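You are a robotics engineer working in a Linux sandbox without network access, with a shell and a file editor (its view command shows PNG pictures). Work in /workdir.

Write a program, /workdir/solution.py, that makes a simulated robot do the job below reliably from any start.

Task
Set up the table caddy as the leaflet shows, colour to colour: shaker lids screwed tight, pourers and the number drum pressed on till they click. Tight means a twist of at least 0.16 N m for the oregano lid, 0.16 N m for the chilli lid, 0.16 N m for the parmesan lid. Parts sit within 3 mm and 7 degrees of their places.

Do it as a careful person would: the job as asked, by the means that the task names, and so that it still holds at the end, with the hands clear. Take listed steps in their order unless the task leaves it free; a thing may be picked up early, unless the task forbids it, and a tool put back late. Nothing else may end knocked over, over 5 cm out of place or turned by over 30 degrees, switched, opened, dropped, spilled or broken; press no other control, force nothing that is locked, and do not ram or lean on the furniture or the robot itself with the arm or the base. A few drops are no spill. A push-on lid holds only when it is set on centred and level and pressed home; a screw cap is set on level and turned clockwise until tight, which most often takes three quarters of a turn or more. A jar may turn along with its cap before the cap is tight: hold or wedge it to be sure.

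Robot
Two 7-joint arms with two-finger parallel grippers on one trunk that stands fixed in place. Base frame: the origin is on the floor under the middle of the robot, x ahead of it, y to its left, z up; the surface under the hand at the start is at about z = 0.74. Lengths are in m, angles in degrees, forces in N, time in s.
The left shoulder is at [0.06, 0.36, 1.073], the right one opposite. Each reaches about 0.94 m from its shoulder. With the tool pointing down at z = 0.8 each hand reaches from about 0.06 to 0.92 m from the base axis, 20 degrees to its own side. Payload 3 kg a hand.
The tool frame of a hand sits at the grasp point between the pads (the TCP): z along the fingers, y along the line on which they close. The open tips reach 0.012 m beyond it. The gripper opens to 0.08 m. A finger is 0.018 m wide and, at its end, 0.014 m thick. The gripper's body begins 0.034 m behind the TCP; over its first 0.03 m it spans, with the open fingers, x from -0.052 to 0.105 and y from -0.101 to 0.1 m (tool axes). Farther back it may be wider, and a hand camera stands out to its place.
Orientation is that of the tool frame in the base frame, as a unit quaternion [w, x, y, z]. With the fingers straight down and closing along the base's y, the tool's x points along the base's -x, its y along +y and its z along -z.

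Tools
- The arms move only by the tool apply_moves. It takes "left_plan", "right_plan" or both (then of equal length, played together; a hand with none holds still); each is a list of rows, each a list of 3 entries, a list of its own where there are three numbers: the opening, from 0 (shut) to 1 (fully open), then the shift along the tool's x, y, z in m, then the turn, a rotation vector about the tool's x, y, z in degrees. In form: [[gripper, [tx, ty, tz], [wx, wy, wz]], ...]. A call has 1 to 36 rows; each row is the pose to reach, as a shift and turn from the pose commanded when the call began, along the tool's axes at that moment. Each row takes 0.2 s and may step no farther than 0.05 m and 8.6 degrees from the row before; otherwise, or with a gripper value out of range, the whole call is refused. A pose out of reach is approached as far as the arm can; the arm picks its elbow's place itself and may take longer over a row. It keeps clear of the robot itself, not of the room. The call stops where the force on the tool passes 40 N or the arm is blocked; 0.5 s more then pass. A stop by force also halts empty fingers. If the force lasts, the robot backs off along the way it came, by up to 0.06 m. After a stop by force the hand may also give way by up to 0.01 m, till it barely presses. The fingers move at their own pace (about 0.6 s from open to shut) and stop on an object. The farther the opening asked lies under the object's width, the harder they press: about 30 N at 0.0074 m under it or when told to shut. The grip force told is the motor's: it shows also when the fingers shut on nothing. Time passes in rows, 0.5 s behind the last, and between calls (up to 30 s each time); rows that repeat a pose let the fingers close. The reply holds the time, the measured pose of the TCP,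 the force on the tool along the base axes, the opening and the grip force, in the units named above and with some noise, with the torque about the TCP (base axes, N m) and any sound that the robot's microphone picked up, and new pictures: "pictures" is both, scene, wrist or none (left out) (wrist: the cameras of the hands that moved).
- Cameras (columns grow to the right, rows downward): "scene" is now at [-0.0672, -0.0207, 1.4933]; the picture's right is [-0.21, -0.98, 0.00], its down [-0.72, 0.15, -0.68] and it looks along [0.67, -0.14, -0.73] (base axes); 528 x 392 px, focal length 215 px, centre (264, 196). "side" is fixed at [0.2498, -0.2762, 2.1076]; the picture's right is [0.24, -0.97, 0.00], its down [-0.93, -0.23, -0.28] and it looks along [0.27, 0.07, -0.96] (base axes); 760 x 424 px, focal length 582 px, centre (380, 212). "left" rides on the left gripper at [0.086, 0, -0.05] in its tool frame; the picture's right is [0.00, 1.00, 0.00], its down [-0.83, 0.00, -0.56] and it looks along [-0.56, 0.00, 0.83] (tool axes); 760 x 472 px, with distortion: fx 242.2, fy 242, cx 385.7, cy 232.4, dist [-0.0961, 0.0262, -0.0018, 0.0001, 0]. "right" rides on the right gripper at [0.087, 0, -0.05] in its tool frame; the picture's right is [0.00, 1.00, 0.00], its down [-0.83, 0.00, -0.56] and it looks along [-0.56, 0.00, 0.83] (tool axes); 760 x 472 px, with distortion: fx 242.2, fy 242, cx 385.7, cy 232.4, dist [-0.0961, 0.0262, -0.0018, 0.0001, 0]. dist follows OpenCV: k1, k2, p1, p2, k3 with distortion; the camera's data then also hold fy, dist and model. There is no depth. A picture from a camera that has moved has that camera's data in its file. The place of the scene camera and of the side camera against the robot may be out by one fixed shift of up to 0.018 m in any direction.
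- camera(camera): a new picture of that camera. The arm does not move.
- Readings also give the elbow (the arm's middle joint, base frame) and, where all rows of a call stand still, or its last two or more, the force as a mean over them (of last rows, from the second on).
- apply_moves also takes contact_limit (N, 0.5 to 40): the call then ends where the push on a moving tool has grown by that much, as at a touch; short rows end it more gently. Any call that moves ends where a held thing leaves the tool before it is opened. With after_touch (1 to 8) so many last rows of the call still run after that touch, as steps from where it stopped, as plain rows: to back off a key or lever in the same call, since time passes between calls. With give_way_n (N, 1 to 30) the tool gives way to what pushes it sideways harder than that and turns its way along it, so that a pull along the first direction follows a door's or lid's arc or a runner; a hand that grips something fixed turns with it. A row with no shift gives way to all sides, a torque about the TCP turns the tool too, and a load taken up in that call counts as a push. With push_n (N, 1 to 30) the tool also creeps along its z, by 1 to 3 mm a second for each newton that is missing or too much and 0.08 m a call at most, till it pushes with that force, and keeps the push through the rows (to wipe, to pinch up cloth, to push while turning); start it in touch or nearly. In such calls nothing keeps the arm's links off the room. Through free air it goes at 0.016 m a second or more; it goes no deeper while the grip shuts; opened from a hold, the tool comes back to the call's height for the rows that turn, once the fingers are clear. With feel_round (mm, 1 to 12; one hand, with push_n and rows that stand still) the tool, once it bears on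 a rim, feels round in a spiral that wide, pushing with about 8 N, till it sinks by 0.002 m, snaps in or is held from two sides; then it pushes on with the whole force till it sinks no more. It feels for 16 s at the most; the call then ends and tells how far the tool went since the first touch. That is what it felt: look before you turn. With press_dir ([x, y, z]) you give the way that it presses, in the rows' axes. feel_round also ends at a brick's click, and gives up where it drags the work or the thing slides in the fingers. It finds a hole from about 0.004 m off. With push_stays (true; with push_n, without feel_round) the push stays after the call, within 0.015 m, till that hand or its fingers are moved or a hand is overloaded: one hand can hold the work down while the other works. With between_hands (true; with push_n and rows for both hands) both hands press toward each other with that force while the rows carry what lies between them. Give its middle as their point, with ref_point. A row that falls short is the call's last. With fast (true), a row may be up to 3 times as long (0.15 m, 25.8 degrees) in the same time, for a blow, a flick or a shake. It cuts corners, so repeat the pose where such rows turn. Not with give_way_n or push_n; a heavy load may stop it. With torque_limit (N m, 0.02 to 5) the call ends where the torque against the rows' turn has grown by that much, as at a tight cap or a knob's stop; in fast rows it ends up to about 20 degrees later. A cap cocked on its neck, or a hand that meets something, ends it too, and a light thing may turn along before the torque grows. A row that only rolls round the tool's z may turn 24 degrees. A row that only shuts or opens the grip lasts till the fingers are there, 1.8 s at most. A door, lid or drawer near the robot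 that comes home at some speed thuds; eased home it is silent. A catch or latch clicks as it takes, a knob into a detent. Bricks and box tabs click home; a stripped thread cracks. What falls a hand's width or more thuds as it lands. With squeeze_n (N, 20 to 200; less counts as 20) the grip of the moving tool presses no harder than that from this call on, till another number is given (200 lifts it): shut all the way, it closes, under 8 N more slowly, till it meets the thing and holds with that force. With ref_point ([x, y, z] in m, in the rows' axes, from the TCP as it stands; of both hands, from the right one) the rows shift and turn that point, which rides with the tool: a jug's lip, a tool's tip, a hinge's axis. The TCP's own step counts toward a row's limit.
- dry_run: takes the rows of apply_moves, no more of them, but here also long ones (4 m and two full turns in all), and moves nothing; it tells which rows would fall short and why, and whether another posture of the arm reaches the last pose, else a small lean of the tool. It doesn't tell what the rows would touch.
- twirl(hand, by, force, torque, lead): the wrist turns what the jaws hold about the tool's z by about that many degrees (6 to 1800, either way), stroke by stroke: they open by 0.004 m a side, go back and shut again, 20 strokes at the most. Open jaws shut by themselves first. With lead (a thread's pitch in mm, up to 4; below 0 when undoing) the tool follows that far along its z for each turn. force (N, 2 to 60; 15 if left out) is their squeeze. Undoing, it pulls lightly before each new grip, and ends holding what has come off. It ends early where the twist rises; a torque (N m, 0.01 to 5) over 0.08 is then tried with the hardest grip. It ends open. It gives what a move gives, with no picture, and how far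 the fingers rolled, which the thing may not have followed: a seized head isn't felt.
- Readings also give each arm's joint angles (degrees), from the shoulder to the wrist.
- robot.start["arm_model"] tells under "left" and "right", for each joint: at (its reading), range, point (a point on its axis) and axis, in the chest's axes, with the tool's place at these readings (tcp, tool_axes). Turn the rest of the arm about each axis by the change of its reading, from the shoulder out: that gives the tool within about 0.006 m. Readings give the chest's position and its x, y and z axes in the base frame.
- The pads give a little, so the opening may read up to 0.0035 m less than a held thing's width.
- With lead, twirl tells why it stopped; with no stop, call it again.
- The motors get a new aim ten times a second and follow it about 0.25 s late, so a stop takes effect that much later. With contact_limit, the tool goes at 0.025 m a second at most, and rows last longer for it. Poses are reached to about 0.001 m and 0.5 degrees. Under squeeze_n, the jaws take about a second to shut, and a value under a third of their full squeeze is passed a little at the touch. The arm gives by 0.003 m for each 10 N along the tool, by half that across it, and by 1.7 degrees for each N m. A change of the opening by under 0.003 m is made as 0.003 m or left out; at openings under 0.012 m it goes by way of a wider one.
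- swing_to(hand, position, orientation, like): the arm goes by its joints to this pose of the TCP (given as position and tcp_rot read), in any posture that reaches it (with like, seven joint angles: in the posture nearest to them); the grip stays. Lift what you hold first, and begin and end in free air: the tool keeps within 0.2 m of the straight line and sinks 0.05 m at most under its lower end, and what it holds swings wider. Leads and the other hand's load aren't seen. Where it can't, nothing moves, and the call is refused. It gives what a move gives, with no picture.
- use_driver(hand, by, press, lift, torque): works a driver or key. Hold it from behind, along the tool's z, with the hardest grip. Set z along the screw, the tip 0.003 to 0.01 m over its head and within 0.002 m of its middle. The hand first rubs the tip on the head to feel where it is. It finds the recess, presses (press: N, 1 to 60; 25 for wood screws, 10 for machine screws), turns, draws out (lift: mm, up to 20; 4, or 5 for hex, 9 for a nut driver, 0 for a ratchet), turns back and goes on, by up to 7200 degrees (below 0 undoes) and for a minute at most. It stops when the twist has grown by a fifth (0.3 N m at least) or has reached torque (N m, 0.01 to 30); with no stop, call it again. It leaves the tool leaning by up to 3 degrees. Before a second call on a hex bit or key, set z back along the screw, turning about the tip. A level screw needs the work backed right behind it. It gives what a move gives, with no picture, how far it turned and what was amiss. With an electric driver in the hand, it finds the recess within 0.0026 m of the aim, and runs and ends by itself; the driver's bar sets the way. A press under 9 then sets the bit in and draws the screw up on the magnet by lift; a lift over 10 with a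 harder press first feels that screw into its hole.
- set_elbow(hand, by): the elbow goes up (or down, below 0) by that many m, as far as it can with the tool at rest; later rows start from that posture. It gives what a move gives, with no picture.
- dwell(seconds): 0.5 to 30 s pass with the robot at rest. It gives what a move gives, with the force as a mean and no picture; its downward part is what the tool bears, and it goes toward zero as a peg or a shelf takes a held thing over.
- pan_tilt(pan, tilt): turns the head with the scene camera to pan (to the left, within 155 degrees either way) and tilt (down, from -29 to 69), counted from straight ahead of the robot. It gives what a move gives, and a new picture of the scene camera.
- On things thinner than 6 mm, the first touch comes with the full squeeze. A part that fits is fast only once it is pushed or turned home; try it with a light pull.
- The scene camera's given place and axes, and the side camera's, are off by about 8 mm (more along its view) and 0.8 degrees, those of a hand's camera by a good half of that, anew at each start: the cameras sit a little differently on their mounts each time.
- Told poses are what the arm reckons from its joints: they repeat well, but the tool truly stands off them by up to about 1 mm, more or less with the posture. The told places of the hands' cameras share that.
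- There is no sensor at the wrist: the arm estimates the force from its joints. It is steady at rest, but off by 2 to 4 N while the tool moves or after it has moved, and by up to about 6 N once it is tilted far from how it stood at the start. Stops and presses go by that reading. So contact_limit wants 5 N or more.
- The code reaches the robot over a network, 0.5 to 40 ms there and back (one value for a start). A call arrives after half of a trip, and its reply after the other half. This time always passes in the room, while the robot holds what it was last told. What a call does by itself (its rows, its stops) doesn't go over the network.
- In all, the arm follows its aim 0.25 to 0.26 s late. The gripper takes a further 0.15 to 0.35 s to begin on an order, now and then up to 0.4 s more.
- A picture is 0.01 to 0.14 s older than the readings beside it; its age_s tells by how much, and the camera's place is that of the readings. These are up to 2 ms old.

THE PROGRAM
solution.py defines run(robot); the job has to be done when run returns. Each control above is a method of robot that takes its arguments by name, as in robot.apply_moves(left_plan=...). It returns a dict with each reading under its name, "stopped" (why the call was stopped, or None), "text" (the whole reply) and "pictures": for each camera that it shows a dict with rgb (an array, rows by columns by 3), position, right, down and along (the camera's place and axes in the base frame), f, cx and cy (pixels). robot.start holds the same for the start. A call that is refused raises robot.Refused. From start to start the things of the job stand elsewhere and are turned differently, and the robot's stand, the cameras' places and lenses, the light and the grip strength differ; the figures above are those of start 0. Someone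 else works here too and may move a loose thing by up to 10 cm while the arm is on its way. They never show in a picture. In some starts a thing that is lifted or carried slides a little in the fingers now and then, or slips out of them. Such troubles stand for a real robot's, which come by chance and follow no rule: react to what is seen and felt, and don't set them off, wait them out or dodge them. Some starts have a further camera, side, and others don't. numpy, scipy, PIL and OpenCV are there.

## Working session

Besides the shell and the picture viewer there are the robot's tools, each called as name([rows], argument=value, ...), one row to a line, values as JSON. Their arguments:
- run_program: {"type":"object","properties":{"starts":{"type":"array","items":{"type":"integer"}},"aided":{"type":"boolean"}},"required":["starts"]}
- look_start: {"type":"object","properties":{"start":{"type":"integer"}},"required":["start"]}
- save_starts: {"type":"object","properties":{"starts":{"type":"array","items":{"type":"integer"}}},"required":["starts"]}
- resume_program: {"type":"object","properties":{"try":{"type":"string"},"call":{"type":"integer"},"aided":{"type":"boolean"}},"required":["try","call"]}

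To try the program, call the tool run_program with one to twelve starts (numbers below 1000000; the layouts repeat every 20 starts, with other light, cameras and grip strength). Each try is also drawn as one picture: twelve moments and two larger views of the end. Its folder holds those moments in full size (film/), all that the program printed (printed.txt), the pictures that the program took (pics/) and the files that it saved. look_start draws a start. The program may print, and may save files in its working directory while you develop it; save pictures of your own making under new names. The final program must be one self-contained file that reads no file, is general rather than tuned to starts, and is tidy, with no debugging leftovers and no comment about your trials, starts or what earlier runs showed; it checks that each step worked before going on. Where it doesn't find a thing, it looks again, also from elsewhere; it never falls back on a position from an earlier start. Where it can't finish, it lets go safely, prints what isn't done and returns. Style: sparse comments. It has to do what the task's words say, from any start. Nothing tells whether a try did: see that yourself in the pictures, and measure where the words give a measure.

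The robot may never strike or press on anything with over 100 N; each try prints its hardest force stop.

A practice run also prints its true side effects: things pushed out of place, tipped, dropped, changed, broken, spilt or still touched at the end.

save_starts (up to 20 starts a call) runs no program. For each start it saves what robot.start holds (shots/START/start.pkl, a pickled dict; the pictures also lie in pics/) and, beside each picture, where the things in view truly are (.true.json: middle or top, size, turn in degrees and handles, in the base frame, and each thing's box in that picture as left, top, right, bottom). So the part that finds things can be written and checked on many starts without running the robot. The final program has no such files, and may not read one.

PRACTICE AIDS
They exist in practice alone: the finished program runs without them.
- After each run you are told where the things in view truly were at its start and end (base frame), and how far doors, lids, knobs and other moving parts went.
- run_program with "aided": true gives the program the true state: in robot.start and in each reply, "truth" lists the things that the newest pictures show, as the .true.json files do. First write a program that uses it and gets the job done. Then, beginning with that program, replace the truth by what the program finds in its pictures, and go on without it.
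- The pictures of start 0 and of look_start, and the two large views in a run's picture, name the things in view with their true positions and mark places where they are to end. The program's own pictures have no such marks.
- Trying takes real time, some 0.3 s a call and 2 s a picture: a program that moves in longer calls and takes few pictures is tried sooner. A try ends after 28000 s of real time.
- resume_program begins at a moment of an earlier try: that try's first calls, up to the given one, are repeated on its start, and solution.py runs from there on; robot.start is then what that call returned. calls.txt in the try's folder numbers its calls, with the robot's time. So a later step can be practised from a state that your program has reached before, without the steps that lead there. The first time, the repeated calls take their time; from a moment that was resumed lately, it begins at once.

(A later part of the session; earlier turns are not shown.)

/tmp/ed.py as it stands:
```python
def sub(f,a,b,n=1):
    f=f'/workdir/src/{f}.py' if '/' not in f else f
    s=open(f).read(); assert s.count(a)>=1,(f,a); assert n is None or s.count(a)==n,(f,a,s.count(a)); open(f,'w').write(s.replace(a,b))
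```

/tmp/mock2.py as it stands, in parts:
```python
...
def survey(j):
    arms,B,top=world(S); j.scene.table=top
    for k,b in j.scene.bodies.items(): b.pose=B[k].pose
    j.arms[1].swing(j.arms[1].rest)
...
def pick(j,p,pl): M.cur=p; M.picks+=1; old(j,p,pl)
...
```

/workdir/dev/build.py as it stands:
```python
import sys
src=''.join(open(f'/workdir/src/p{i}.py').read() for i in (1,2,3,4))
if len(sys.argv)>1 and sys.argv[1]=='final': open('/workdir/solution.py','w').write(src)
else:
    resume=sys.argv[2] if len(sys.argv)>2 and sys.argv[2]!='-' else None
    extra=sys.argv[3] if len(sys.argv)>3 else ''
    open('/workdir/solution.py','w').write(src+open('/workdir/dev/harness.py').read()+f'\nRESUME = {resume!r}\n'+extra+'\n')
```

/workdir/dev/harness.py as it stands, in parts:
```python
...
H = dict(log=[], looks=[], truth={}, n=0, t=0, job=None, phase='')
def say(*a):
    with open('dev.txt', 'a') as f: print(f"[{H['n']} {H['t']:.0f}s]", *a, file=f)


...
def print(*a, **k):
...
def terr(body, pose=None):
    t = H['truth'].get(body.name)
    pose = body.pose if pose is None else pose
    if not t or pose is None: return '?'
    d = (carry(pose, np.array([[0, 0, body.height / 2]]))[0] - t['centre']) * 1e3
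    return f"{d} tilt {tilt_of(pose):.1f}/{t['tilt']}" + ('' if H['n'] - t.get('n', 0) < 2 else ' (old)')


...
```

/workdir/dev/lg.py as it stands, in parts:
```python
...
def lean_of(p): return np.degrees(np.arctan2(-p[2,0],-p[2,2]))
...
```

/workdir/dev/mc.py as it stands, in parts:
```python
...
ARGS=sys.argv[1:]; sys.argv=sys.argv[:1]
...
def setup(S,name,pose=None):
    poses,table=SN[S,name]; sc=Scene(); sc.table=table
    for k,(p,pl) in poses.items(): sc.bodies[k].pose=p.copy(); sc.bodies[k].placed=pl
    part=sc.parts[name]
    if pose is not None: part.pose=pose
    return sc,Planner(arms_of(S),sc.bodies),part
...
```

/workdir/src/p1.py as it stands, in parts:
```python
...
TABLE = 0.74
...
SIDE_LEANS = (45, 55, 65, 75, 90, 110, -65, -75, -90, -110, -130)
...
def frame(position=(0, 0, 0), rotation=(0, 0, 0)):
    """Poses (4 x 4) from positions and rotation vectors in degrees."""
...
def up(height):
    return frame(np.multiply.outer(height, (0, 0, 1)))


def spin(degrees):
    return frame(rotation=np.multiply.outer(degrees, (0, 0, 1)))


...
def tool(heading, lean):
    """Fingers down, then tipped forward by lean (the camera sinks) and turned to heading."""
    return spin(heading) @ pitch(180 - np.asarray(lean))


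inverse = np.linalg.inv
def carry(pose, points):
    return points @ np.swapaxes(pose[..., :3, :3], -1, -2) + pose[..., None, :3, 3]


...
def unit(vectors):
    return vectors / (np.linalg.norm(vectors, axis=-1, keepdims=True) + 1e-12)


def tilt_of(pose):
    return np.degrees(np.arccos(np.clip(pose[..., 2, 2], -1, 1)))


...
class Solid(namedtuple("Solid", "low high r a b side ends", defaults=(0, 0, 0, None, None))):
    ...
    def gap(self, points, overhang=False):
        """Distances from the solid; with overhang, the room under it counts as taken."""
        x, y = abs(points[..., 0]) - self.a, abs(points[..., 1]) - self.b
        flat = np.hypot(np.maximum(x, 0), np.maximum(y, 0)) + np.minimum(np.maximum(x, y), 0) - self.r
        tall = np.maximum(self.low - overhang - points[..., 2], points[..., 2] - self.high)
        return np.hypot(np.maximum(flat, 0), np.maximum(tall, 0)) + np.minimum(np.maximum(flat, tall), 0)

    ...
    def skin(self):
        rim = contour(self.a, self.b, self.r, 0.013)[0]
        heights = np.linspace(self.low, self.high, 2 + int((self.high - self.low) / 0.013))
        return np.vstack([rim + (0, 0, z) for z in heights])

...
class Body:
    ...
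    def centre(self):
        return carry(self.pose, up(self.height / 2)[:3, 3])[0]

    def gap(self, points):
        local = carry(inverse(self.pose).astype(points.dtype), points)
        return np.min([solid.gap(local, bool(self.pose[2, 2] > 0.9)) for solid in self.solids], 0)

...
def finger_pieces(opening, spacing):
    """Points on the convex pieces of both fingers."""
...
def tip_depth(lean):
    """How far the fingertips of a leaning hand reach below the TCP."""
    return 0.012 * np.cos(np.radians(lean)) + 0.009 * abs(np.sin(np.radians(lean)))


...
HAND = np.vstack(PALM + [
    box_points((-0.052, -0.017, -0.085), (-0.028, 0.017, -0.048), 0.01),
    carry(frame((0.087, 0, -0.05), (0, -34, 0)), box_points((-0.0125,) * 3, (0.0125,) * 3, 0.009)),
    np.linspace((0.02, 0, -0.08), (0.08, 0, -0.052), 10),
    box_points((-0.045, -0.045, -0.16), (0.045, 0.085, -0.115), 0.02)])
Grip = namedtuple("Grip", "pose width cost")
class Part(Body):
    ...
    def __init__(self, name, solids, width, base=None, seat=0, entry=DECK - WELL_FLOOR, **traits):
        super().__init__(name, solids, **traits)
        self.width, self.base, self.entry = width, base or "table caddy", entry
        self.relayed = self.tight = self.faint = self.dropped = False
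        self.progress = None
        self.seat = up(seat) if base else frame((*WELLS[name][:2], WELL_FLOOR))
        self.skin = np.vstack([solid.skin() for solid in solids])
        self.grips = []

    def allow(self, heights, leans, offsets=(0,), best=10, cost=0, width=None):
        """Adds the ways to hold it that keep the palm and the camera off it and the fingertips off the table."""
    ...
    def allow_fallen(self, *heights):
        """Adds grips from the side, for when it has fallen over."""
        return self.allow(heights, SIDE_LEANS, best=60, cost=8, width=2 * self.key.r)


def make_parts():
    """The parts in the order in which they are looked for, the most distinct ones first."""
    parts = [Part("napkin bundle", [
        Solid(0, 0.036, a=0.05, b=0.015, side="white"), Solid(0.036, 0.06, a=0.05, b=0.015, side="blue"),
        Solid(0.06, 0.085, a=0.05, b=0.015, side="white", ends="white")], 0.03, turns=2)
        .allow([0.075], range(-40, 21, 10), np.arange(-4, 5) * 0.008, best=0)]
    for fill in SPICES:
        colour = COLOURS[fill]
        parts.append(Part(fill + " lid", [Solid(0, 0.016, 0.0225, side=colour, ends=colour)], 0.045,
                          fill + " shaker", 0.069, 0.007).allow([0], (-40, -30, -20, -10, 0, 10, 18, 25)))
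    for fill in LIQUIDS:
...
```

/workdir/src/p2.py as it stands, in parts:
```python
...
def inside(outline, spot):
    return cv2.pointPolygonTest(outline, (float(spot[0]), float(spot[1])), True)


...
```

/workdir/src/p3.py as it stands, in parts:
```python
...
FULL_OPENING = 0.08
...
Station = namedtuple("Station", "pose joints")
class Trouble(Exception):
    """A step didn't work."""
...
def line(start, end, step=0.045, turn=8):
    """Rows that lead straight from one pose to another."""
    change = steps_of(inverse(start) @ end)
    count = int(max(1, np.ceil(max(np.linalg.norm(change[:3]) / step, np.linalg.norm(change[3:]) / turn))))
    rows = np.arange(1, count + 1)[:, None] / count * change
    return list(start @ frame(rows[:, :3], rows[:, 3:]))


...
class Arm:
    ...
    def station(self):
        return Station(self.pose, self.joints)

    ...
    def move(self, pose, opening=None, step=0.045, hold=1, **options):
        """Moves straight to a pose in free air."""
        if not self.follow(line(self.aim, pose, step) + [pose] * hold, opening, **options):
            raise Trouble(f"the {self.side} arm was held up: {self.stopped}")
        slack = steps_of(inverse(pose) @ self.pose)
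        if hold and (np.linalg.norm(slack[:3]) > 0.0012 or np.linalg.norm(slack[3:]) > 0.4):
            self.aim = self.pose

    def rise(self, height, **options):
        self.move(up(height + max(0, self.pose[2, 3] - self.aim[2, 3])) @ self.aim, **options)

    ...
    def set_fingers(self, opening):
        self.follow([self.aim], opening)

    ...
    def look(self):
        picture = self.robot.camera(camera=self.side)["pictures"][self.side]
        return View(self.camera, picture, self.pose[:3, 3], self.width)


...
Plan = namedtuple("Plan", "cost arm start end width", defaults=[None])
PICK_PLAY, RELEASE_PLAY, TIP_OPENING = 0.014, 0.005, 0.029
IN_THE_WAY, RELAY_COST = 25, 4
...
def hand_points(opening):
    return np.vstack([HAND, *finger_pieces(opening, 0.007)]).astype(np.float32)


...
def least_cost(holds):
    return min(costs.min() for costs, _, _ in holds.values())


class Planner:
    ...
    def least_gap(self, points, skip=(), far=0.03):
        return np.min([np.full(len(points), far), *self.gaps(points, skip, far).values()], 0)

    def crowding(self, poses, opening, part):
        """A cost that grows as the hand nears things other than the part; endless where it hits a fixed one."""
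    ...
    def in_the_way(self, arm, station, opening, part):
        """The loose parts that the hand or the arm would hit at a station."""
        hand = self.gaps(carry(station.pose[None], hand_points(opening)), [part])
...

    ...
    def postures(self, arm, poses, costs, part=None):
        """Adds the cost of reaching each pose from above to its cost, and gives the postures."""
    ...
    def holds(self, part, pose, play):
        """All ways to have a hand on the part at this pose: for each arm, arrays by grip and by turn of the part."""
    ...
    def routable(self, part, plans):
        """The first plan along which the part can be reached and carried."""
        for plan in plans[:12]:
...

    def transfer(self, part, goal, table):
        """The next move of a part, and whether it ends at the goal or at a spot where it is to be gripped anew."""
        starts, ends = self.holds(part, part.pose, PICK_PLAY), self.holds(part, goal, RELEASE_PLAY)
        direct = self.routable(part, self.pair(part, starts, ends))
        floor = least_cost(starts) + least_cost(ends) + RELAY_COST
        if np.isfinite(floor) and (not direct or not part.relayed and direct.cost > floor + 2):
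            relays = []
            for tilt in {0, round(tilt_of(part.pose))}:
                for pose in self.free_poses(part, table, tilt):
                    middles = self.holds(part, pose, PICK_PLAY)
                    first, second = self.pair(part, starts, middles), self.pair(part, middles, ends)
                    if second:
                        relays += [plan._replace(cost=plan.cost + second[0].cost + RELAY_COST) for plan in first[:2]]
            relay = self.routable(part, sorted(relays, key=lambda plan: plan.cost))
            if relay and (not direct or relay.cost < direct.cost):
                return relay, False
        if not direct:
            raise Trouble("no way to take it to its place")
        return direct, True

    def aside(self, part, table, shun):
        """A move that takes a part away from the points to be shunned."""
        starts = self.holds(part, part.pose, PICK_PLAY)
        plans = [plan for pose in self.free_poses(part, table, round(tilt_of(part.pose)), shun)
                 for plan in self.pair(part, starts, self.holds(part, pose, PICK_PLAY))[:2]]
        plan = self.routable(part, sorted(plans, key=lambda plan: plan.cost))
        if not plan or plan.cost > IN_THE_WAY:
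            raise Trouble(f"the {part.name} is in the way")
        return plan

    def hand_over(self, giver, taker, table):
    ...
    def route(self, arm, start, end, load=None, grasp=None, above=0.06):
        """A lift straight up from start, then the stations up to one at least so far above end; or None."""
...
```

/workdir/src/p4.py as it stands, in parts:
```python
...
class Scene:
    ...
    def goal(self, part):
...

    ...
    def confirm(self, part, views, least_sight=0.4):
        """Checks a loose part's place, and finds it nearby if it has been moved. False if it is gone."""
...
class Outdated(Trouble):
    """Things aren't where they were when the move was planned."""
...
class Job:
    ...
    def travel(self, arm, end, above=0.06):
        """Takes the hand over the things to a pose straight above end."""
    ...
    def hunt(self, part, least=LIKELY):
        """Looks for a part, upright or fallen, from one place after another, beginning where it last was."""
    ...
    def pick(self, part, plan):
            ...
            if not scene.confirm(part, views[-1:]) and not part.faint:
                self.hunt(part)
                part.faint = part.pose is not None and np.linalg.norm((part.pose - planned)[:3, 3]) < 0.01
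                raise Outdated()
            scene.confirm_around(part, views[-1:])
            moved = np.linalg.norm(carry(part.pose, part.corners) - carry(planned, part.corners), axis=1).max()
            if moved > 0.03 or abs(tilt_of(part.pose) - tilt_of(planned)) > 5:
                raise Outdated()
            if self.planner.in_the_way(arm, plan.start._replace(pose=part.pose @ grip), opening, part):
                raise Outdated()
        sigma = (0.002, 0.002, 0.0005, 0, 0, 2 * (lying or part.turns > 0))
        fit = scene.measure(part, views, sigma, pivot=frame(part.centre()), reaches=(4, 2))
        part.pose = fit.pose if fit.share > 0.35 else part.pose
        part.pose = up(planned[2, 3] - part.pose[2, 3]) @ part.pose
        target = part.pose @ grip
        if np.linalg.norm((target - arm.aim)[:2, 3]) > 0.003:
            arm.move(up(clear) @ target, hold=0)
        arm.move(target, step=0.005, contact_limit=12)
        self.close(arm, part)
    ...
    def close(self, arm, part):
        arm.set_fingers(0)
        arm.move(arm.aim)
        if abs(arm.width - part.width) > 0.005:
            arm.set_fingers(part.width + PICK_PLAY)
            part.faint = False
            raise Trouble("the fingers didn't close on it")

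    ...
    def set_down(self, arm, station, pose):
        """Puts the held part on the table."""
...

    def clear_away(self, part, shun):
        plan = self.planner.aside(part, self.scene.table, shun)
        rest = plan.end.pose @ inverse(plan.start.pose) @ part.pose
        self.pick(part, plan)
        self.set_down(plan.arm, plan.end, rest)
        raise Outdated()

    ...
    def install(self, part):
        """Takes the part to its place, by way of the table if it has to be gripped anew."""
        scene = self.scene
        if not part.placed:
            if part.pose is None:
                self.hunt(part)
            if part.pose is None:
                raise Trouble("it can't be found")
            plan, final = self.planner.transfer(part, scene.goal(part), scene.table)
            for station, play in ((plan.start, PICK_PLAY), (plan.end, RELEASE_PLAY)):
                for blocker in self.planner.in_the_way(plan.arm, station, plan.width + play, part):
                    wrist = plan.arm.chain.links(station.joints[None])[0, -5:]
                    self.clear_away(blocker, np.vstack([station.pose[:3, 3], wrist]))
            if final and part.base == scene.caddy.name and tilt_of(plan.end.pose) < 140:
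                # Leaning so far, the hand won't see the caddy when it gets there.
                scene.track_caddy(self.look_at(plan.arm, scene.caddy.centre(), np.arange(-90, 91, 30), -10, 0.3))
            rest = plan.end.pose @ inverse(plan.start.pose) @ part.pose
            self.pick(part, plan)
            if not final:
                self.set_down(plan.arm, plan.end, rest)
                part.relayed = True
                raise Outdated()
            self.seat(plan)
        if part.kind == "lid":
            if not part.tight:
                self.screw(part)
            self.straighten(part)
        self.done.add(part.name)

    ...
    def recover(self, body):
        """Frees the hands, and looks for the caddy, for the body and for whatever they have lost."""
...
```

```bash
cd /workdir && cat > /tmp/e1.py <<'EOF'
exec(open('/tmp/ed.py').read())
sub('p3','''        """The next move of a part, and whether it ends at the goal or at a spot where it is to be gripped anew."""
        starts, ends = self.holds(part, part.pose, PICK_PLAY), self.holds(part, goal, RELEASE_PLAY)
''','''        """The next move of a part, or None, and whether it ends at the goal or at a spot where it is gripped anew."""
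        starts, ends = self.holds(part, part.pose, PICK_PLAY), self.holds(part, goal, RELEASE_PLAY)
        if not np.isfinite(least_cost(ends)):
            raise Trouble("no room for the hand at its place")
''')
sub('p3','''        if not direct:
            raise Trouble("no way to take it to its place")
        return direct, True
''','''        return direct, True
''')
sub('p3','''        """A move that takes a part away from the points to be shunned."""''','''        """A move that takes a part away from the points to be shunned; or None."""''')
sub('p3','''        plan = self.routable(part, sorted(plans, key=lambda plan: plan.cost))
        if not plan or plan.cost > IN_THE_WAY:
            raise Trouble(f"the {part.name} is in the way")
        return plan
''','''        return self.routable(part, sorted((plan for plan in plans if plan.cost < IN_THE_WAY), key=lambda plan: plan.cost))

    def push_starts(self, part, heading):
        """Poses of the shut hand just behind a part that is to be pushed toward heading, with their costs."""
        levels, turns, leans = np.array(list(product((part.heart[0, 2], 0.01, part.height - 0.01),
                                                     range(0, 360, 45), (0, -20, 20)))).T
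        aims = (part.pose @ up(levels))[:, :3, 3] * (1, 1, 0)
        poses = frame(aims) @ up(TABLE + 0.003 + tip_depth(leans)) @ tool(heading + turns, leans)
        fingers = np.vstack(finger_pieces(0, 0.007))
        for _ in range(40):
            poses[part.gap(carry(poses, fingers)).min(1) < 0.006, :3, 3] -= 0.003 * spin(heading)[:3, 0]
        costs = 2 * (levels != levels[0]) + 2 * (turns % 90 > 0) + abs(leans) / 40
        return poses, np.where(part.gap(carry(poses, HAND)).min(1) > 0.012, costs, np.inf)

    def shove(self, part, table):
        """A push along the table that takes a part into the open."""
        plans = []
        for heading in range(0, 360, 15):
            starts, own = self.push_starts(part, heading)
            for length in (0.03, 0.06, 0.09, 0.12):
                shifts = frame(np.outer(np.linspace(0, length, 9), spin(heading)[:3, 0]))
                room = self.least_gap(carry(shifts @ part.pose, part.skin), [part], 0.11)
                if room.min() < min(room[0] - 0.001, 0.01) or inside(table, carry(shifts[-1], part.centre())[0]) < 0.06:
                    continue
                ends = shifts[-1] @ starts
                costs = own + np.max([self.crowding(shift @ starts, 0, part) for shift in shifts[::4]], 0)
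                costs[costs > IN_THE_WAY] = np.inf
                for arm in self.arms:
                    (cost_a, joints_a), (cost_b, joints_b) = (self.postures(arm, poses, costs / 2, part)
                                                              for poses in (starts, ends))
                    total = cost_a + cost_b + 2 * abs(joints_a - joints_b).max(1)
                    k = total.argmin()
                    if total[k] < IN_THE_WAY:
                        plans.append(Plan(total[k] + 20 * length - 150 * room[-1], arm,
                                          Station(starts[k], joints_a[k]), Station(ends[k], joints_b[k])))
        for plan in sorted(plans, key=lambda plan: plan.cost)[:12]:
            if self.route(plan.arm, plan.arm.station, plan.start):
                return plan
        raise Trouble(f"the {part.name} is out of the hands' reach")
''')
sub('p4','''    def clear_away(self, part, shun):
        plan = self.planner.aside(part, self.scene.table, shun)
''','''    def shove(self, part):
        """Pushes a part into the open that can't be gripped where it is."""
        plan, planned = self.planner.shove(part, self.scene.table), part.centre()
        arm, shift = plan.arm, plan.end.pose @ inverse(plan.start.pose)
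        self.travel(arm, plan.start, 0.1)
        if self.scene.confirm(part, [arm.look()]) and np.linalg.norm(part.centre() - planned) < 0.005:
            arm.set_fingers(0)
            arm.move(up(0.04) @ plan.start.pose, hold=0)
            arm.move(plan.start.pose, step=0.005, contact_limit=12)
            arm.move(plan.end.pose, step=0.004, contact_limit=12)
            arm.move(up(0.01) @ line(arm.aim, plan.start.pose, 0.008)[0], hold=0)
            arm.rise(0.06)
            arm.set_fingers(FULL_OPENING)
            part.pose = shift @ part.pose
        self.hunt(part)
        raise Outdated()

    def clear_away(self, part, shun):
        plan = self.planner.aside(part, self.scene.table, shun) or self.shove(part)
''')
sub('p4','''            plan, final = self.planner.transfer(part, scene.goal(part), scene.table)
''','''            plan, final = self.planner.transfer(part, scene.goal(part), scene.table)
            if not plan:
                self.shove(part)
''')
EOF
python3 /tmp/e1.py; cat >> dev/mc.py <<'EOF'
if ARGS and ARGS[0]=='test':
    for S,name,pose,c,r in pickle.load(open(f'/workdir/dev/mc{ARGS[1]}.pkl','rb')):
        if r!='FAIL': continue
        sc,P,part=setup(S,name,pose); t0=time.time(); s=f'{S} {name} {part.centre()} room {P.least_gap(carry(pose,part.skin)[None],[part],.2)[0]:.3f}:'
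        try:
            for i in range(4):
                plan,final=P.transfer(part,sc.goal(part),sc.table)
                if plan: s+=f' OK {plan.cost:.0f}'; break
                pl=P.shove(part,sc.table); sh=pl.end.pose@inverse(pl.start.pose); d=unit(sh[:3,3])
                off=np.cross(d,pl.start.pose[:3,3]-carry(part.pose,part.heart)[0])[2]; ax=np.degrees(np.arccos(abs(d@unit(part.pose[:3,2]*(1,1,0)))))
                part.pose=sh@part.pose; s+=f' [{np.linalg.norm(sh[:3,3]):.2f} off {off*1e3:.0f} ax {ax:.0f} c {pl.cost:.0f} room {P.least_gap(carry(part.pose,part.skin)[None],[part],.2)[0]:.3f}]'
        except Trouble as e: s+=' FAIL'
        print(s,f'{time.time()-t0:.0f}s',flush=True)
EOF
(python3 dev/mc.py test a > /tmp/ma2.txt 2>&1 &) ; timeout 570 python3 dev/mc.py test b > /tmp/mb2.txt 2>&1; cat /tmp/ma2.txt /tmp/mb2.txt
```

```text
0 vinegar pourer [ 0.474 -0.34   0.751] room 0.019: [0.06 off 0 ax 55 c -7 room 0.065] OK 10 4s
2 number post [ 0.468 -0.033  0.75 ] room 0.024: [0.03 off -20 ax 21 c 0 room 0.034] [0.03 off -0 ax 6 c -3 room 0.031] [0.03 off 0 ax 6 c -2 room 0.028] OK 11 10s
2 number post [ 0.474 -0.043  0.75 ] room 0.015: [0.03 off 34 ax 30 c 5 room 0.027] [0.03 off 0 ax 0 c -1 room 0.027] OK 10 7s
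2 number post [ 0.446 -0.028  0.75 ] room 0.015: [0.03 off 0 ax 18 c 0 room 0.018] [0.03 off 0 ax 18 c -1 room 0.015] [0.03 off 0 ax 18 c 0 room 0.018] [0.03 off 0 ax 18 c -1 room 0.015] 7s
2 number post [ 0.438 -0.028  0.75 ] room 0.028: [0.03 off 0 ax 3 c -4 room 0.041] OK 9 5s
3 vinegar cruet [ 0.898 -0.014  0.805] room 0.012: FAIL 4s
3 oregano shaker [0.989 0.22  0.778] room 0.105: FAIL 4s
3 oregano shaker [0.999 0.146 0.778] room 0.030: FAIL 5s
3 oregano shaker [0.972 0.236 0.778] room 0.122: FAIL 4s
4 oil pourer [0.473 0.149 0.755] room 0.019: [0.03 off 9 ax 16 c 3 room 0.024] OK 91 3s
4 number post [ 0.44  -0.091  0.75 ] room 0.050: [0.03 off -0 ax 78 c -7 room 0.058] OK 4 3s
5 oil pourer [0.56  0.078 0.755] room 0.013: [0.12 off -31 ax 75 c -6 room 0.078] OK 2 3s
5 oil pourer [0.654 0.078 0.755] room 0.009: FAIL 2s
5 chilli lid [ 0.909 -0.429  0.748] room 0.013: FAIL 2s
5 chilli lid [ 0.911 -0.457  0.748] room 0.040: FAIL 2s
6 oil pourer [0.698 0.067 0.751] room 0.029: [0.12 off -15 ax 31 c -4 room 0.092] OK 3 4s
6 oil pourer [0.718 0.068 0.755] room 0.038: [0.03 off 0 ax 60 c -4 room 0.035] [0.03 off 0 ax 60 c -0 room 0.020] [0.03 off 0 ax 75 c 4 room 0.014] FAIL 13s
8 oil pourer [0.522 0.124 0.751] room 0.020: [0.09 off -0 ax 75 c -7 room 0.075] OK 4 4s
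8 vinegar pourer [ 0.577 -0.223  0.751] room 0.018: [0.03 off -0 ax 12 c 0 room 0.018] FAIL 5s
8 vinegar pourer [ 0.584 -0.219  0.751] room 0.018: [0.03 off -0 ax 1 c -0 room 0.018] [0.03 off 0 ax 14 c 6 room 0.026] OK 34 6s
8 vinegar pourer [ 0.492 -0.22   0.755] room 0.023: [0.03 off 0 ax 13 c 3 room 0.028] OK 30 3s
8 vinegar pourer [ 0.589 -0.21   0.751] room 0.012: [0.03 off -0 ax 13 c 2 room 0.012] [0.03 off -0 ax 13 c 4 room 0.012] FAIL 9s
8 number post [ 0.436 -0.021  0.75 ] room 0.019: [0.03 off 0 ax 1 c -2 room 0.019] [0.03 off 0 ax 1 c -2 room 0.019] [0.03 off 0 ax 1 c -2 room 0.019] [0.03 off 33 ax 29 c 4 room 0.034] 7s
8 number post [ 0.445 -0.039  0.75 ] room 0.011: [0.03 off 0 ax 1 c -1 room 0.011] [0.03 off 0 ax 1 c -1 room 0.011] [0.03 off 0 ax 1 c -1 room 0.011] [0.06 off 34 ax 31 c 3 room 0.038] 7s
8 parmesan lid [ 0.762 -0.131  0.748] room 0.009: FAIL 3s
11 oregano lid [0.85  0.032 0.748] room 0.069: FAIL 4s
11 oregano lid [ 0.883 -0.019  0.748] room 0.039: FAIL 3s
11 oregano lid [ 0.904 -0.021  0.748] room 0.018: FAIL 3s
12 vinegar pourer [ 0.698 -0.093  0.755] room 0.054: [0.03 off -0 ax 27 c -7 room 0.051] [0.03 off 22 ax 42 c -1 room 0.037] [0.03 off 27 ax 57 c 5 room 0.021] OK 59 11s
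12 vinegar pourer [ 0.74  -0.119  0.751] room 0.019: [0.03 off -0 ax 41 c -2 room 0.024] [0.03 off -0 ax 41 c -2 room 0.030] [0.03 off 0 ax 11 c 2 room 0.020] FAIL 14s
12 vinegar pourer [ 0.744 -0.182  0.751] room 0.018: [0.06 off 29 ax 75 c -4 room 0.057] OK 4 4s
12 vinegar pourer [ 0.716 -0.095  0.751] room 0.043: [0.03 off -0 ax 16 c -5 room 0.041] [0.03 off 0 ax 1 c -1 room 0.031] FAIL 11s
12 vinegar pourer [ 0.653 -0.116  0.751] room 0.017: [0.06 off 0 ax 28 c -4 room 0.050] [0.03 off -0 ax 47 c -5 room 0.048] [0.03 off -0 ax 13 c -0 room 0.033] [0.03 off 9 ax 17 c 7 room 0.011] 13s
13 oil pourer [0.738 0.17  0.751] room 0.041: [0.09 off -0 ax 41 c -13 room 0.109] OK 2 5s
13 oil pourer [0.726 0.141 0.751] room 0.022: [0.12 off -0 ax 45 c -13 room 0.122] OK 3 4s
13 vinegar pourer [ 0.75  -0.273  0.755] room 0.036: [0.09 off -0 ax 44 c -13 room 0.111] OK 2 4s
13 vinegar pourer [ 0.734 -0.147  0.755] room 0.033: [0.03 off -0 ax 33 c -3 room 0.026] [0.03 off 0 ax 42 c 5 room 0.011] FAIL 10s
13 vinegar pourer [ 0.78  -0.277  0.751] room 0.025: [0.12 off 0 ax 4 c -13 room 0.111] OK 4 4s
14 vinegar pourer [ 0.79  -0.29   0.755] room 0.051: [0.03 off -0 ax 32 c -7 room 0.055] [0.03 off -0 ax 32 c -8 room 0.057] [0.03 off -0 ax 32 c -7 room 0.052] OK 33 14s
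15 oil pourer [0.587 0.098 0.755] room 0.009: [0.12 off -0 ax 24 c -2 room 0.044] OK 5 3s
15 vinegar pourer [ 0.82  -0.219  0.755] room 0.017: [0.12 off 0 ax 44 c -7 room 0.079] OK 3 4s
15 vinegar pourer [ 0.718 -0.143  0.755] room 0.014: [0.09 off -0 ax 70 c -6 room 0.074] OK 2 3s
15 vinegar pourer [ 0.81  -0.22   0.751] room 0.026: [0.12 off -17 ax 34 c -8 room 0.086] OK 9 4s
15 number post [ 0.473 -0.059  0.75 ] room 0.010: [0.03 off 0 ax 4 c -1 room 0.011] OK 14 4s
16 oil pourer [0.867 0.264 0.755] room 0.037: [0.12 off 0 ax 7 c -9 room 0.115] [0.03 off 0 ax 7 c -15 room 0.122] [0.03 off -0 ax 37 c -15 room 0.119] [0.03 off 0 ax 68 c -14 room 0.117] 20s
16 oil pourer [0.849 0.269 0.751] room 0.053: [0.09 off 0 ax 1 c -10 room 0.099] OK 15 5s
17 oil pourer [0.713 0.149 0.751] room 0.042: [0.03 off -0 ax 67 c -2 room 0.034] OK 12 4s
17 oil pourer [0.64  0.158 0.751] room 0.012: FAIL 2s
17 oil pourer [0.678 0.149 0.751] room 0.017: [0.03 off -0 ax 26 c 1 room 0.017] FAIL 5s
17 oil pourer [0.655 0.15  0.751] room 0.012: FAIL 2s
17 napkin bundle [ 0.748 -0.105  0.782] room 0.032: FAIL 3s
17 napkin bundle [ 0.787 -0.182  0.782] room 0.009: FAIL 4s
17 number post [0.456 0.072 0.75 ] room 0.009: [0.03 off -51 ax 67 c -2 room 0.036] OK 5 2s
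18 number post [ 0.473 -0.125  0.75 ] room 0.016: [0.03 off 0 ax 2 c -0 room 0.013] [0.12 off 15 ax 13 c 1 room 0.044] [0.09 off 0 ax 13 c -8 room 0.085] OK 7 10s
18 number post [ 0.456 -0.075  0.75 ] room 0.026: [0.12 off 18 ax 15 c -5 room 0.081] OK 7 5s
19 vinegar pourer [ 0.769 -0.297  0.751] room 0.044: [0.09 off -23 ax 49 c -11 room 0.105] OK 3 4s
19 vinegar pourer [ 0.77  -0.331  0.751] room 0.078: [0.06 off 0 ax 50 c -14 room 0.119] OK 3 4s
19 vinegar pourer [ 0.803 -0.32   0.751] room 0.070: [0.09 off -0 ax 16 c -13 room 0.113] OK 3 4s
19 vinegar pourer [ 0.768 -0.313  0.755] room 0.063: [0.06 off -0 ax 89 c -14 room 0.117] OK 2 4s
```

```bash
cd /workdir && cat >> dev/mc.py <<'EOF'
if ARGS and ARGS[0]=='skew':
    for S,name,pose,c,r in sum((pickle.load(open(f'/workdir/dev/mc{x}.pkl','rb')) for x in 'ab'),[]):
        if r!='FAIL' or 'pourer' not in name: continue
        sc,P,part=setup(S,name,pose); s=f'{S} {name} {part.centre()} room {P.least_gap(carry(pose,part.skin)[None],[part],.2)[0]:.3f}:'
        c=carry(pose,part.heart)[0]; h=np.degrees(np.arctan2(pose[1,2],pose[0,2]))
        for skew in (15,30,45,60,90):
            hs,ls=np.array(list(product(h+np.array([skew,-skew,180+skew,180-skew]),(-35,-20,0,20)))).T
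            poses=frame(c)@tool(hs,ls); w=.03*np.cos(np.radians(skew))+.019*np.sin(np.radians(skew)) if skew<90 else .052
            cr=P.crowding(poses,w+PICK_PLAY,part); s+=f' {skew}: {min(P.postures(a,poses,cr,part)[0].min() for a in P.arms):.0f}'
        print(s)
EOF
python3 dev/mc.py skew
```

```text
0 vinegar pourer [ 0.474 -0.34   0.751] room 0.019: 15: inf 30: 1 45: 0 60: 0 90: 0
4 oil pourer [0.473 0.149 0.755] room 0.019: 15: inf 30: 101 45: 29 60: 29 90: 79
5 oil pourer [0.56  0.078 0.755] room 0.013: 15: 1 30: 0 45: 0 60: 3 90: inf
5 oil pourer [0.654 0.078 0.755] room 0.009: 15: inf 30: 51 45: 50 60: 75 90: inf
6 oil pourer [0.698 0.067 0.751] room 0.029: 15: 3 30: inf 45: inf 60: 2 90: 1
6 oil pourer [0.718 0.068 0.755] room 0.038: 15: 1 30: 1 45: 2 60: inf 90: inf
8 oil pourer [0.522 0.124 0.751] room 0.020: 15: 0 30: 0 45: 0 60: 0 90: 0
8 vinegar pourer [ 0.577 -0.223  0.751] room 0.018: 15: inf 30: inf 45: 52 60: 5 90: 26
8 vinegar pourer [ 0.584 -0.219  0.751] room 0.018: 15: inf 30: inf 45: inf 60: 28 90: 1
8 vinegar pourer [ 0.492 -0.22   0.755] room 0.023: 15: inf 30: inf 45: 51 60: 28 90: 27
8 vinegar pourer [ 0.589 -0.21   0.751] room 0.012: 15: inf 30: inf 45: inf 60: 27 90: 3
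12 vinegar pourer [ 0.698 -0.093  0.755] room 0.054: 15: inf 30: 1 45: 2 60: 4 90: inf
12 vinegar pourer [ 0.74  -0.119  0.751] room 0.019: 15: inf 30: 7 45: 0 60: 0 90: inf
12 vinegar pourer [ 0.744 -0.182  0.751] room 0.018: 15: 4 30: 0 45: 0 60: 0 90: inf
12 vinegar pourer [ 0.716 -0.095  0.751] room 0.043: 15: inf 30: inf 45: 1 60: 1 90: inf
12 vinegar pourer [ 0.653 -0.116  0.751] room 0.017: 15: inf 30: 1 45: 0 60: 0 90: 0
13 oil pourer [0.738 0.17  0.751] room 0.041: 15: inf 30: 0 45: 0 60: 0 90: 0
13 oil pourer [0.726 0.141 0.751] room 0.022: 15: 3 30: 0 45: 0 60: 0 90: 0
13 vinegar pourer [ 0.75  -0.273  0.755] room 0.036: 15: inf 30: 0 45: 0 60: 0 90: 0
13 vinegar pourer [ 0.734 -0.147  0.755] room 0.033: 15: inf 30: 1 45: 4 60: 2 90: inf
13 vinegar pourer [ 0.78  -0.277  0.751] room 0.025: 15: 0 30: 0 45: 0 60: 0 90: 0
14 vinegar pourer [ 0.79  -0.29   0.755] room 0.051: 15: 27 30: 5 45: 0 60: 0 90: 2
15 oil pourer [0.587 0.098 0.755] room 0.009: 15: inf 30: inf 45: inf 60: 1 90: inf
15 vinegar pourer [ 0.82  -0.219  0.755] room 0.017: 15: inf 30: inf 45: 0 60: 0 90: 1
15 vinegar pourer [ 0.718 -0.143  0.755] room 0.014: 15: 2 30: 0 45: 0 60: 0 90: 3
15 vinegar pourer [ 0.81  -0.22   0.751] room 0.026: 15: inf 30: 1 45: 0 60: 0 90: 0
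16 oil pourer [0.867 0.264 0.755] room 0.037: 15: inf 30: 1 45: 1 60: 0 90: 1
16 oil pourer [0.849 0.269 0.751] room 0.053: 15: 2 30: 3 45: 1 60: 0 90: 1
17 oil pourer [0.713 0.149 0.751] room 0.042: 15: 51 30: 1 45: 0 60: 1 90: 26
17 oil pourer [0.64  0.158 0.751] room 0.012: 15: inf 30: inf 45: inf 60: 53 90: 51
17 oil pourer [0.678 0.149 0.751] room 0.017: 15: inf 30: 52 45: 27 60: 28 90: 29
17 oil pourer [0.655 0.15  0.751] room 0.012: 15: 52 30: 50 45: 50 60: 50 90: 50
19 vinegar pourer [ 0.769 -0.297  0.751] room 0.044: 15: inf 30: 3 45: 0 60: 0 90: 0
19 vinegar pourer [ 0.77  -0.331  0.751] room 0.078: 15: 4 30: 0 45: 0 60: 0 90: 0
19 vinegar pourer [ 0.803 -0.32   0.751] room 0.070: 15: inf 30: inf 45: 1 60: 0 90: 0
19 vinegar pourer [ 0.768 -0.313  0.755] room 0.063: 15: 1 30: 0 45: 0 60: 0 90: 0
```

```bash
cd /workdir && mkdir -p src_shove && cp src/*.py src_shove/ && cp src_bak_028/*.py src/ && cat > /tmp/e1.py <<'EOF'
exec(open('/tmp/ed.py').read())
sub('p1','''        self.relayed = self.tight = self.faint = self.dropped = False
''','''        self.relayed = self.tight = self.faint = self.dropped = self.skewed = False
''')
sub('p1','''        return self.allow(heights, SIDE_LEANS, best=60, cost=8, width=2 * self.key.r)
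''','''        return self.allow(heights, SIDE_LEANS, best=60, cost=8, width=2 * self.key.r)

    def allow_skewed(self):
        """Adds grips that take it askew, for when it lies where the palm has no room square to it."""
        self.skewed = True
        length = min(self.height, 0.02 if self.kind == "pourer" else 1)
        for grip, skew in product([grip for grip in self.grips if tilt_of(grip.pose) < 120], (-55, -38, -20, 20, 38, 55)):
            cos, sin = np.cos(np.radians(skew)), abs(np.sin(np.radians(skew)))
            width = min(grip.width * cos + length * sin, (grip.width + 0.018 * sin) / cos)
            pose = frame(grip.pose[:3, 3], (skew, 0, 0)) @ frame(-grip.pose[:3, 3]) @ grip.pose
            if width < 0.06:
                self.grips.append(Grip(pose, width, grip.cost + 8 + abs(skew) / 20))
''')
sub('p3','''        if not direct:
            raise Trouble("no way to take it to its place")
        return direct, True
''','''        if direct:
            return direct, True
        if part.skewed or tilt_of(part.pose) < 45:
            raise Trouble("no way to take it to its place")
        part.allow_skewed()
        return self.transfer(part, goal, table)
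''')
sub('/workdir/dev/mc.py','''            for i in range(4):
                plan,final=P.transfer(part,sc.goal(part),sc.table)
                if plan: s+=f' OK {plan.cost:.0f}'; break
''','''            for i in range(4):
                plan,final=P.transfer(part,sc.goal(part),sc.table)
                if plan:
                    s+=f' OK {plan.cost:.0f} skew {np.degrees(np.arcsin(plan.start.pose[:3,1]@part.pose[:3,2])):.0f} lean {lean_of(plan.start.pose):.0f} w {plan.width:.3f} {[b.name for b in P.in_the_way(plan.arm,plan.start,plan.width+PICK_PLAY,part)]}'; break
''')
EOF
python3 /tmp/e1.py; (python3 dev/mc.py test a > /tmp/ma2.txt 2>&1 &) ; timeout 570 python3 dev/mc.py test b > /tmp/mb2.txt 2>&1; cat /tmp/ma2.txt /tmp/mb2.txt
```

```text
0 vinegar pourer [ 0.474 -0.34   0.751] room 0.019: OK 19 skew -38 lean -9 w 0.036 [] 2s
2 number post [ 0.468 -0.033  0.75 ] room 0.024: FAIL 0s
2 number post [ 0.474 -0.043  0.75 ] room 0.015: FAIL 0s
2 number post [ 0.446 -0.028  0.75 ] room 0.015: OK 42 skew 20 lean -25 w 0.028 ['parmesan shaker'] 5s
2 number post [ 0.438 -0.028  0.75 ] room 0.028: OK 44 skew -20 lean 20 w 0.028 ['parmesan shaker'] 5s
3 vinegar cruet [ 0.898 -0.014  0.805] room 0.012: FAIL 0s
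3 oregano shaker [0.989 0.22  0.778] room 0.105: FAIL 0s
3 oregano shaker [0.999 0.146 0.778] room 0.030: FAIL 0s
3 oregano shaker [0.972 0.236 0.778] room 0.122: FAIL 0s
4 oil pourer [0.473 0.149 0.755] room 0.019: OK 46 skew -38 lean -15 w 0.036 ['chilli shaker'] 2s
4 number post [ 0.44  -0.091  0.75 ] room 0.050: OK 17 skew 20 lean -25 w 0.028 [] 5s
5 oil pourer [0.56  0.078 0.755] room 0.013: OK 16 skew -20 lean -25 w 0.035 [] 2s
5 oil pourer [0.654 0.078 0.755] room 0.009: OK 69 skew -20 lean -15 w 0.035 ['chilli shaker', 'chilli shaker'] 2s
5 chilli lid [ 0.909 -0.429  0.748] room 0.013: FAIL 0s
5 chilli lid [ 0.911 -0.457  0.748] room 0.040: FAIL 0s
6 oil pourer [0.698 0.067 0.751] room 0.029: OK 27 skew -55 lean -4 w 0.034 [] 2s
6 oil pourer [0.718 0.068 0.755] room 0.038: OK 21 skew 20 lean 15 w 0.035 [] 2s
8 oil pourer [0.522 0.124 0.751] room 0.020: OK 19 skew 38 lean -9 w 0.036 [] 2s
8 vinegar pourer [ 0.577 -0.223  0.751] room 0.018: OK 49 skew 55 lean 24 w 0.034 ['napkin bundle'] 2s
8 vinegar pourer [ 0.584 -0.219  0.751] room 0.018: OK 52 skew 55 lean 16 w 0.034 ['napkin bundle'] 2s
8 vinegar pourer [ 0.492 -0.22   0.755] room 0.023: OK 29 skew 55 lean -20 w 0.034 [] 2s
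8 vinegar pourer [ 0.589 -0.21   0.751] room 0.012: FAIL 0s
8 number post [ 0.436 -0.021  0.75 ] room 0.019: FAIL 0s
8 number post [ 0.445 -0.039  0.75 ] room 0.011: FAIL 0s
8 parmesan lid [ 0.762 -0.131  0.748] room 0.009: FAIL 0s
11 oregano lid [0.85  0.032 0.748] room 0.069: FAIL 0s
11 oregano lid [ 0.883 -0.019  0.748] room 0.039: FAIL 0s
11 oregano lid [ 0.904 -0.021  0.748] room 0.018: FAIL 0s
12 vinegar pourer [ 0.698 -0.093  0.755] room 0.054: OK 21 skew 38 lean -15 w 0.036 [] 2s
12 vinegar pourer [ 0.74  -0.119  0.751] room 0.019: OK 22 skew 55 lean -36 w 0.034 [] 2s
12 vinegar pourer [ 0.744 -0.182  0.751] room 0.018: OK 21 skew 55 lean -36 w 0.034 [] 2s
12 vinegar pourer [ 0.716 -0.095  0.751] room 0.043: OK 25 skew -38 lean 9 w 0.036 [] 2s
12 vinegar pourer [ 0.653 -0.116  0.751] room 0.017: OK 19 skew -38 lean -29 w 0.036 [] 2s
13 oil pourer [0.738 0.17  0.751] room 0.041: OK 18 skew 38 lean -29 w 0.036 [] 2s
13 oil pourer [0.726 0.141 0.751] room 0.022: OK 18 skew 20 lean -23 w 0.035 [] 2s
13 vinegar pourer [ 0.75  -0.273  0.755] room 0.036: OK 17 skew -38 lean -25 w 0.036 [] 2s
13 vinegar pourer [ 0.734 -0.147  0.755] room 0.033: OK 22 skew 20 lean 0 w 0.035 [] 2s
13 vinegar pourer [ 0.78  -0.277  0.751] room 0.025: OK 21 skew -55 lean -24 w 0.034 [] 2s
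14 vinegar pourer [ 0.79  -0.29   0.755] room 0.051: OK 21 skew -38 lean -0 w 0.036 [] 2s
15 oil pourer [0.587 0.098 0.755] room 0.009: OK 21 skew 55 lean 20 w 0.034 [] 2s
15 vinegar pourer [ 0.82  -0.219  0.755] room 0.017: OK 21 skew 38 lean 25 w 0.036 [] 2s
15 vinegar pourer [ 0.718 -0.143  0.755] room 0.014: OK 19 skew -38 lean 20 w 0.036 [] 2s
15 vinegar pourer [ 0.81  -0.22   0.751] room 0.026: OK 20 skew -38 lean -29 w 0.036 [] 2s
15 number post [ 0.473 -0.059  0.75 ] room 0.010: FAIL 0s
16 oil pourer [0.867 0.264 0.755] room 0.037: OK 18 skew -38 lean -25 w 0.036 [] 2s
16 oil pourer [0.849 0.269 0.751] room 0.053: OK 20 skew -20 lean -23 w 0.035 [] 2s
17 oil pourer [0.713 0.149 0.751] room 0.042: OK 19 skew -38 lean -9 w 0.036 [] 2s
17 oil pourer [0.64  0.158 0.751] room 0.012: FAIL 0s
17 oil pourer [0.678 0.149 0.751] room 0.017: OK 45 skew -38 lean -29 w 0.036 ['oregano shaker'] 2s
17 oil pourer [0.655 0.15  0.751] room 0.012: OK 73 skew -20 lean -17 w 0.035 ['oregano shaker', 'oregano shaker'] 2s
17 napkin bundle [ 0.748 -0.105  0.782] room 0.032: FAIL 0s
17 napkin bundle [ 0.787 -0.182  0.782] room 0.009: FAIL 0s
17 number post [0.456 0.072 0.75 ] room 0.009: OK 19 skew -38 lean -15 w 0.039 [] 5s
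18 number post [ 0.473 -0.125  0.75 ] room 0.016: FAIL 0s
18 number post [ 0.456 -0.075  0.75 ] room 0.026: OK 20 skew -38 lean 20 w 0.039 [] 5s
19 vinegar pourer [ 0.769 -0.297  0.751] room 0.044: OK 20 skew -38 lean -44 w 0.036 [] 2s
19 vinegar pourer [ 0.77  -0.331  0.751] room 0.078: OK 19 skew -38 lean -29 w 0.036 [] 2s
19 vinegar pourer [ 0.803 -0.32   0.751] room 0.070: OK 20 skew -55 lean -36 w 0.034 [] 2s
19 vinegar pourer [ 0.768 -0.313  0.755] room 0.063: OK 18 skew 20 lean 20 w 0.035 [] 2s
```

```bash
cd /workdir && cat > /tmp/e1.py <<'EOF'
exec(open('/tmp/ed.py').read())
sub('p4','''            if self.planner.in_the_way(arm, plan.start._replace(pose=part.pose @ grip), opening, part):
                raise Outdated()
''','''            station = plan.start._replace(pose=part.pose @ grip)
            room = self.planner.least_gap(carry(station.pose[None], hand_points(opening)), [part])[0]
            if room < -0.001 or self.planner.in_the_way(arm, station, opening, part):
                raise Outdated()
''')
sub('p4','''raise Trouble("the fingers didn't close on it")''','''raise Trouble("it isn't between the fingers as planned")''')
sub('p1','''        length = min(self.height, 0.02 if self.kind == "pourer" else 1)
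        for grip, skew in product([grip for grip in self.grips if tilt_of(grip.pose) < 120], (-55, -38, -20, 20, 38, 55)):
''','''        length = self.key.high if self.kind == "pourer" else self.height
        sideways = [grip for grip in self.grips if tilt_of(grip.pose) < 120]
        for grip, skew in product(sideways, (-55, -38, -20, 20, 38, 55)):
''')
EOF
python3 /tmp/e1.py; sed -n '120,200p' dev/harness.py; cat dev/x_drop.py | head -30
```

```text
    wrap(Job, 'install', before=checkpoint)
    wrap(Job, 'survey', after=lambda j, r: say('survey', '; '.join(f"{''.join(w[:2] for w in k.split())} {terr(b).split(' tilt')[0]}" for k, b in j.scene.bodies.items())))
    wrap(Job, 'hunt', before=lambda j, p, *a: (say('HUNT', p.name), phase('hunt')(j)), after=lambda j, r, p, *a: say(' hunted', terr(p)))
    wrap(Scene, 'shows', before=phase('review'), after=lambda s, r, p, v: r or say(' UNSEEN', p.name, len(v)))
    wrap(Job, 'pick', before=lambda j, p, pl: (phase('pick ' + p.name)(j), say(f' pick {p.name} {pl.arm.side} cost {pl.cost:.1f} lean {lean_of(pl.start.pose):.0f}>{lean_of(pl.end.pose):.0f} head {head_of(pl.start.pose):.0f}>{head_of(pl.end.pose):.0f}')))
    wrap(Job, 'take_over', before=lambda j, a, p, g: (phase('closed ' + p.name)(j), say(f'  closed w={a.width}', terr(p))), after=lambda j, r, a, p, g: say('  grasp', terr(p, a.pose @ a.grasp), f'seen {a.seen.share:.2f}/{a.seen.traced}', steps_of(a.seen.pose @ inverse(a.grasp)) * ([1e3] * 3 + [1] * 3)))
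    wrap(Job, 'seat', before=lambda j, pl: phase('seat ' + pl.arm.load.name)(j))
    wrap(Job, 'set_down', before=lambda j, arm, *a: (phase('down ' + arm.load.name)(j), say('  set down')))
    wrap(Job, 'screw', before=lambda j, p: phase('screw ' + p.name)(j), after=lambda j, r, p: say('  screwed', H['truth'].get(p.name, {}).get('centre')))
    wrap(Scene, 'load_in_view', after=lambda s, f, a, v, g, r: a.seen is not None and H['phase'][:6] != 'closed' and say(f'   load {f.share:.2f}/{f.traced}', steps_of(f.pose @ inverse(a.seen.pose)) * ([1e3] * 3 + [1] * 3), terr(a.load, v.hand @ a.grasp)))
    wrap(Scene, 'measure', after=lambda s, f, b, v, *a, **k: H['phase'][:4] in ('seat', 'scre') and all(b is not x.load for x in H['job'].arms) and say(f'   {b.kind} {f.share:.2f}/{f.traced} moved', (f.pose - b.pose)[:3, 3] * 1e3, terr(b, f.pose)))
    wrap(Job, 'lower', after=after_lower)
    wrap(Job, 'press_home', after=lambda j, r, a, *x: a.load.kind in ('pourer', 'drum') and say('  press', r, a.force, H['truth'].get(a.load.name, {}).get('centre'), 'est', terr(a.load, a.pose @ a.grasp)))
    wrap(Arm, 'follow', after=lambda a, r, *x, **k: 'push_n' in k and H['phase'][:4] == 'scre' and say('   stroke z', a.pose[2, 3], a.force, [(t['centre'], t['yaw']) for t in (H['truth'].get(H['phase'][6:]), H['truth'].get(H['phase'][6:-3] + 'shaker')) if t]))
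    wrap(Job, 'straighten', before=lambda j, p: phase('scre2 ' + p.name)(j), after=lambda j, r, p: say('  upright', [(t['centre'], t['tilt']) for t in (H['truth'].get(p.name), H['truth'].get(p.base)) if t], 'caddy', terr(j.scene.caddy)))
    wrap(Job, 'turn_over', before=lambda j, a: (say('TURN OVER'), phase('turn')(j)), after=lambda j, r, a: say(' turned over'))
    wrap(Planner, 'detour', after=lambda p, r, *a: say('DETOUR', bool(r)))
    wrap(Job, 'recover', before=lambda j, b: (say('RECOVER'), phase('recover')(j)))
    wrap(Job, 'make_room', before=phase('room'))
    wrap(Job, 'draw_caddy', after=lambda j, r, *a: say('drawn', terr(j.scene.caddy), H['truth'].get('table caddy')))
    wrap(Job, 'clear_away', before=lambda j, p, *a: say(' aside', p.name))
    oldsettle, oldconfirm = Matcher.settle, Scene.confirm
    def confirm(s, part, views, *a):
        rec = []; before = part.pose
        Matcher.settle = lambda m, p: (rec.append(oldsettle(m, p)), rec[-1])[1]
        try: ok = oldconfirm(s, part, views, *a)
        finally: Matcher.settle = oldsettle
        d = np.linalg.norm((part.pose - before)[:3, 3])
        if not a or not ok or d > .005: say('   confirm', part.name, ok, f'{rec[0][0]:.2f}/{max(r[0] for r in rec):.2f}' if rec else 'unseen', f'moved {d * 1e3:.0f}', terr(part))
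        return ok
    Scene.confirm = confirm
    old = Job.__init__
    def init(self, robot):
        H['job'] = self
        if not RESUME: old(self, robot)
        else:
            self.__dict__.update(restore(RESUME, robot).__dict__)
            self.survey = self.make_room = lambda *a: None; self.robot = robot
    Job.__init__ = init


real_run = run


def run(robot):
    instrument(); t0 = time.process_time()
    if RESUME: H['n'] = int(RESUME.split('_')[-1][:-4])
    try: real_run(Rec(robot))
    except Exception: traceback.print_exc(file=__import__('sys').stdout)
    finally:
        say('cpu', round(time.process_time() - t0))
        pickle.dump(dict(log=H['log'], looks=H['looks']), open('log.pkl', 'wb'))
def drop_all(self):
    self.survey(); sc = self.scene
    for name in ORDER[::-1]:
        part = sc.parts[name]
        for _ in range(3):
            try:
                plan = self.planner.aside(part, sc.table, np.vstack([carry(sc.caddy.pose, sc.caddy.key.skin()), part.centre()]))
                self.pick(part, plan); arm = plan.arm
                self.travel(arm, plan.end, 0.15)
                H['phase'] = 'drop ' + name
                way = unit((plan.end.pose - plan.start.pose)[:3, 3] * (1, 1, 0))
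                arm.move(frame(-0.06 * way) @ arm.aim)
                arm.load = arm.grasp = None
                arm.follow(line(arm.aim, frame(0.09 * way) @ arm.aim, 0.03), part.width + 0.014)
                self.robot.dwell(seconds=1.0); arm.look()
                t = H['truth'][name]; say('DROPPED', name, t['centre'], t['yaw'], t['tilt'], 'from', arm.pose[:3, 3] * 100)
                c = np.r_[t['centre'][:2], TABLE]; part.pose = None
                H['phase'] = 'seen ' + name
                for hs in (np.arange(-30, 31, 30), np.array([-90, 90, -120, 120])): self.look_down_on(c, hs)
                t = H['truth'][name]; say('RESTS', name, t['centre'], t['yaw'], t['tilt'])
                part.pose = frame(np.r_[t['centre'][:2], TABLE]); part.placed = True
                if t['tilt'] > 45: part.pose = frame(t['centre'], (0, 0, t['yaw'])) @ pitch(90) @ up(-part.height / 2)
                break
            except Outdated: pass
            except Trouble as e:
                say('trouble', name, e); self.recover()
Job.run = drop_all
```

```bash
cd /workdir && cat > dev/x_skew.py <<'EOF'
def skew_all(self):
    self.survey(); sc = self.scene
    for name, skew in product(('oil pourer', 'vinegar pourer', 'number post'), (20, -38, 55)):
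        part = sc.parts[name]; part.grips = make_parts()[name].grips; part.allow_skewed()
        part.grips = [g._replace(cost=g.cost - 8) for g in part.grips if abs(np.degrees(np.arcsin(g.pose[2, 1])) - skew) < 1]
        if not part.grips: continue
        say('SKEW', name, skew, H['truth'].get(name))
        for _ in range(3):
            try:
                plan = self.planner.aside(part, sc.table, carry(sc.caddy.pose, sc.caddy.key.skin()))
                rest = plan.end.pose @ inverse(plan.start.pose) @ part.pose
                say('  planned width', plan.width)
                self.pick(part, plan); self.set_down(plan.arm, plan.end, rest)
                v = plan.arm.look(); say('DOWN', terr(part), H['truth'].get(name)); sc.confirm(part, [v]); break
            except Outdated: pass
            except Trouble as e:
                say('trouble', name, e, [a.width for a in self.arms]); self.recover(part); say('AFTER', H['truth'].get(name)); break
Job.run = skew_all
EOF
python3 dev/build.py dev - "$(cat dev/x_skew.py)"
```

```text
(no output)
```

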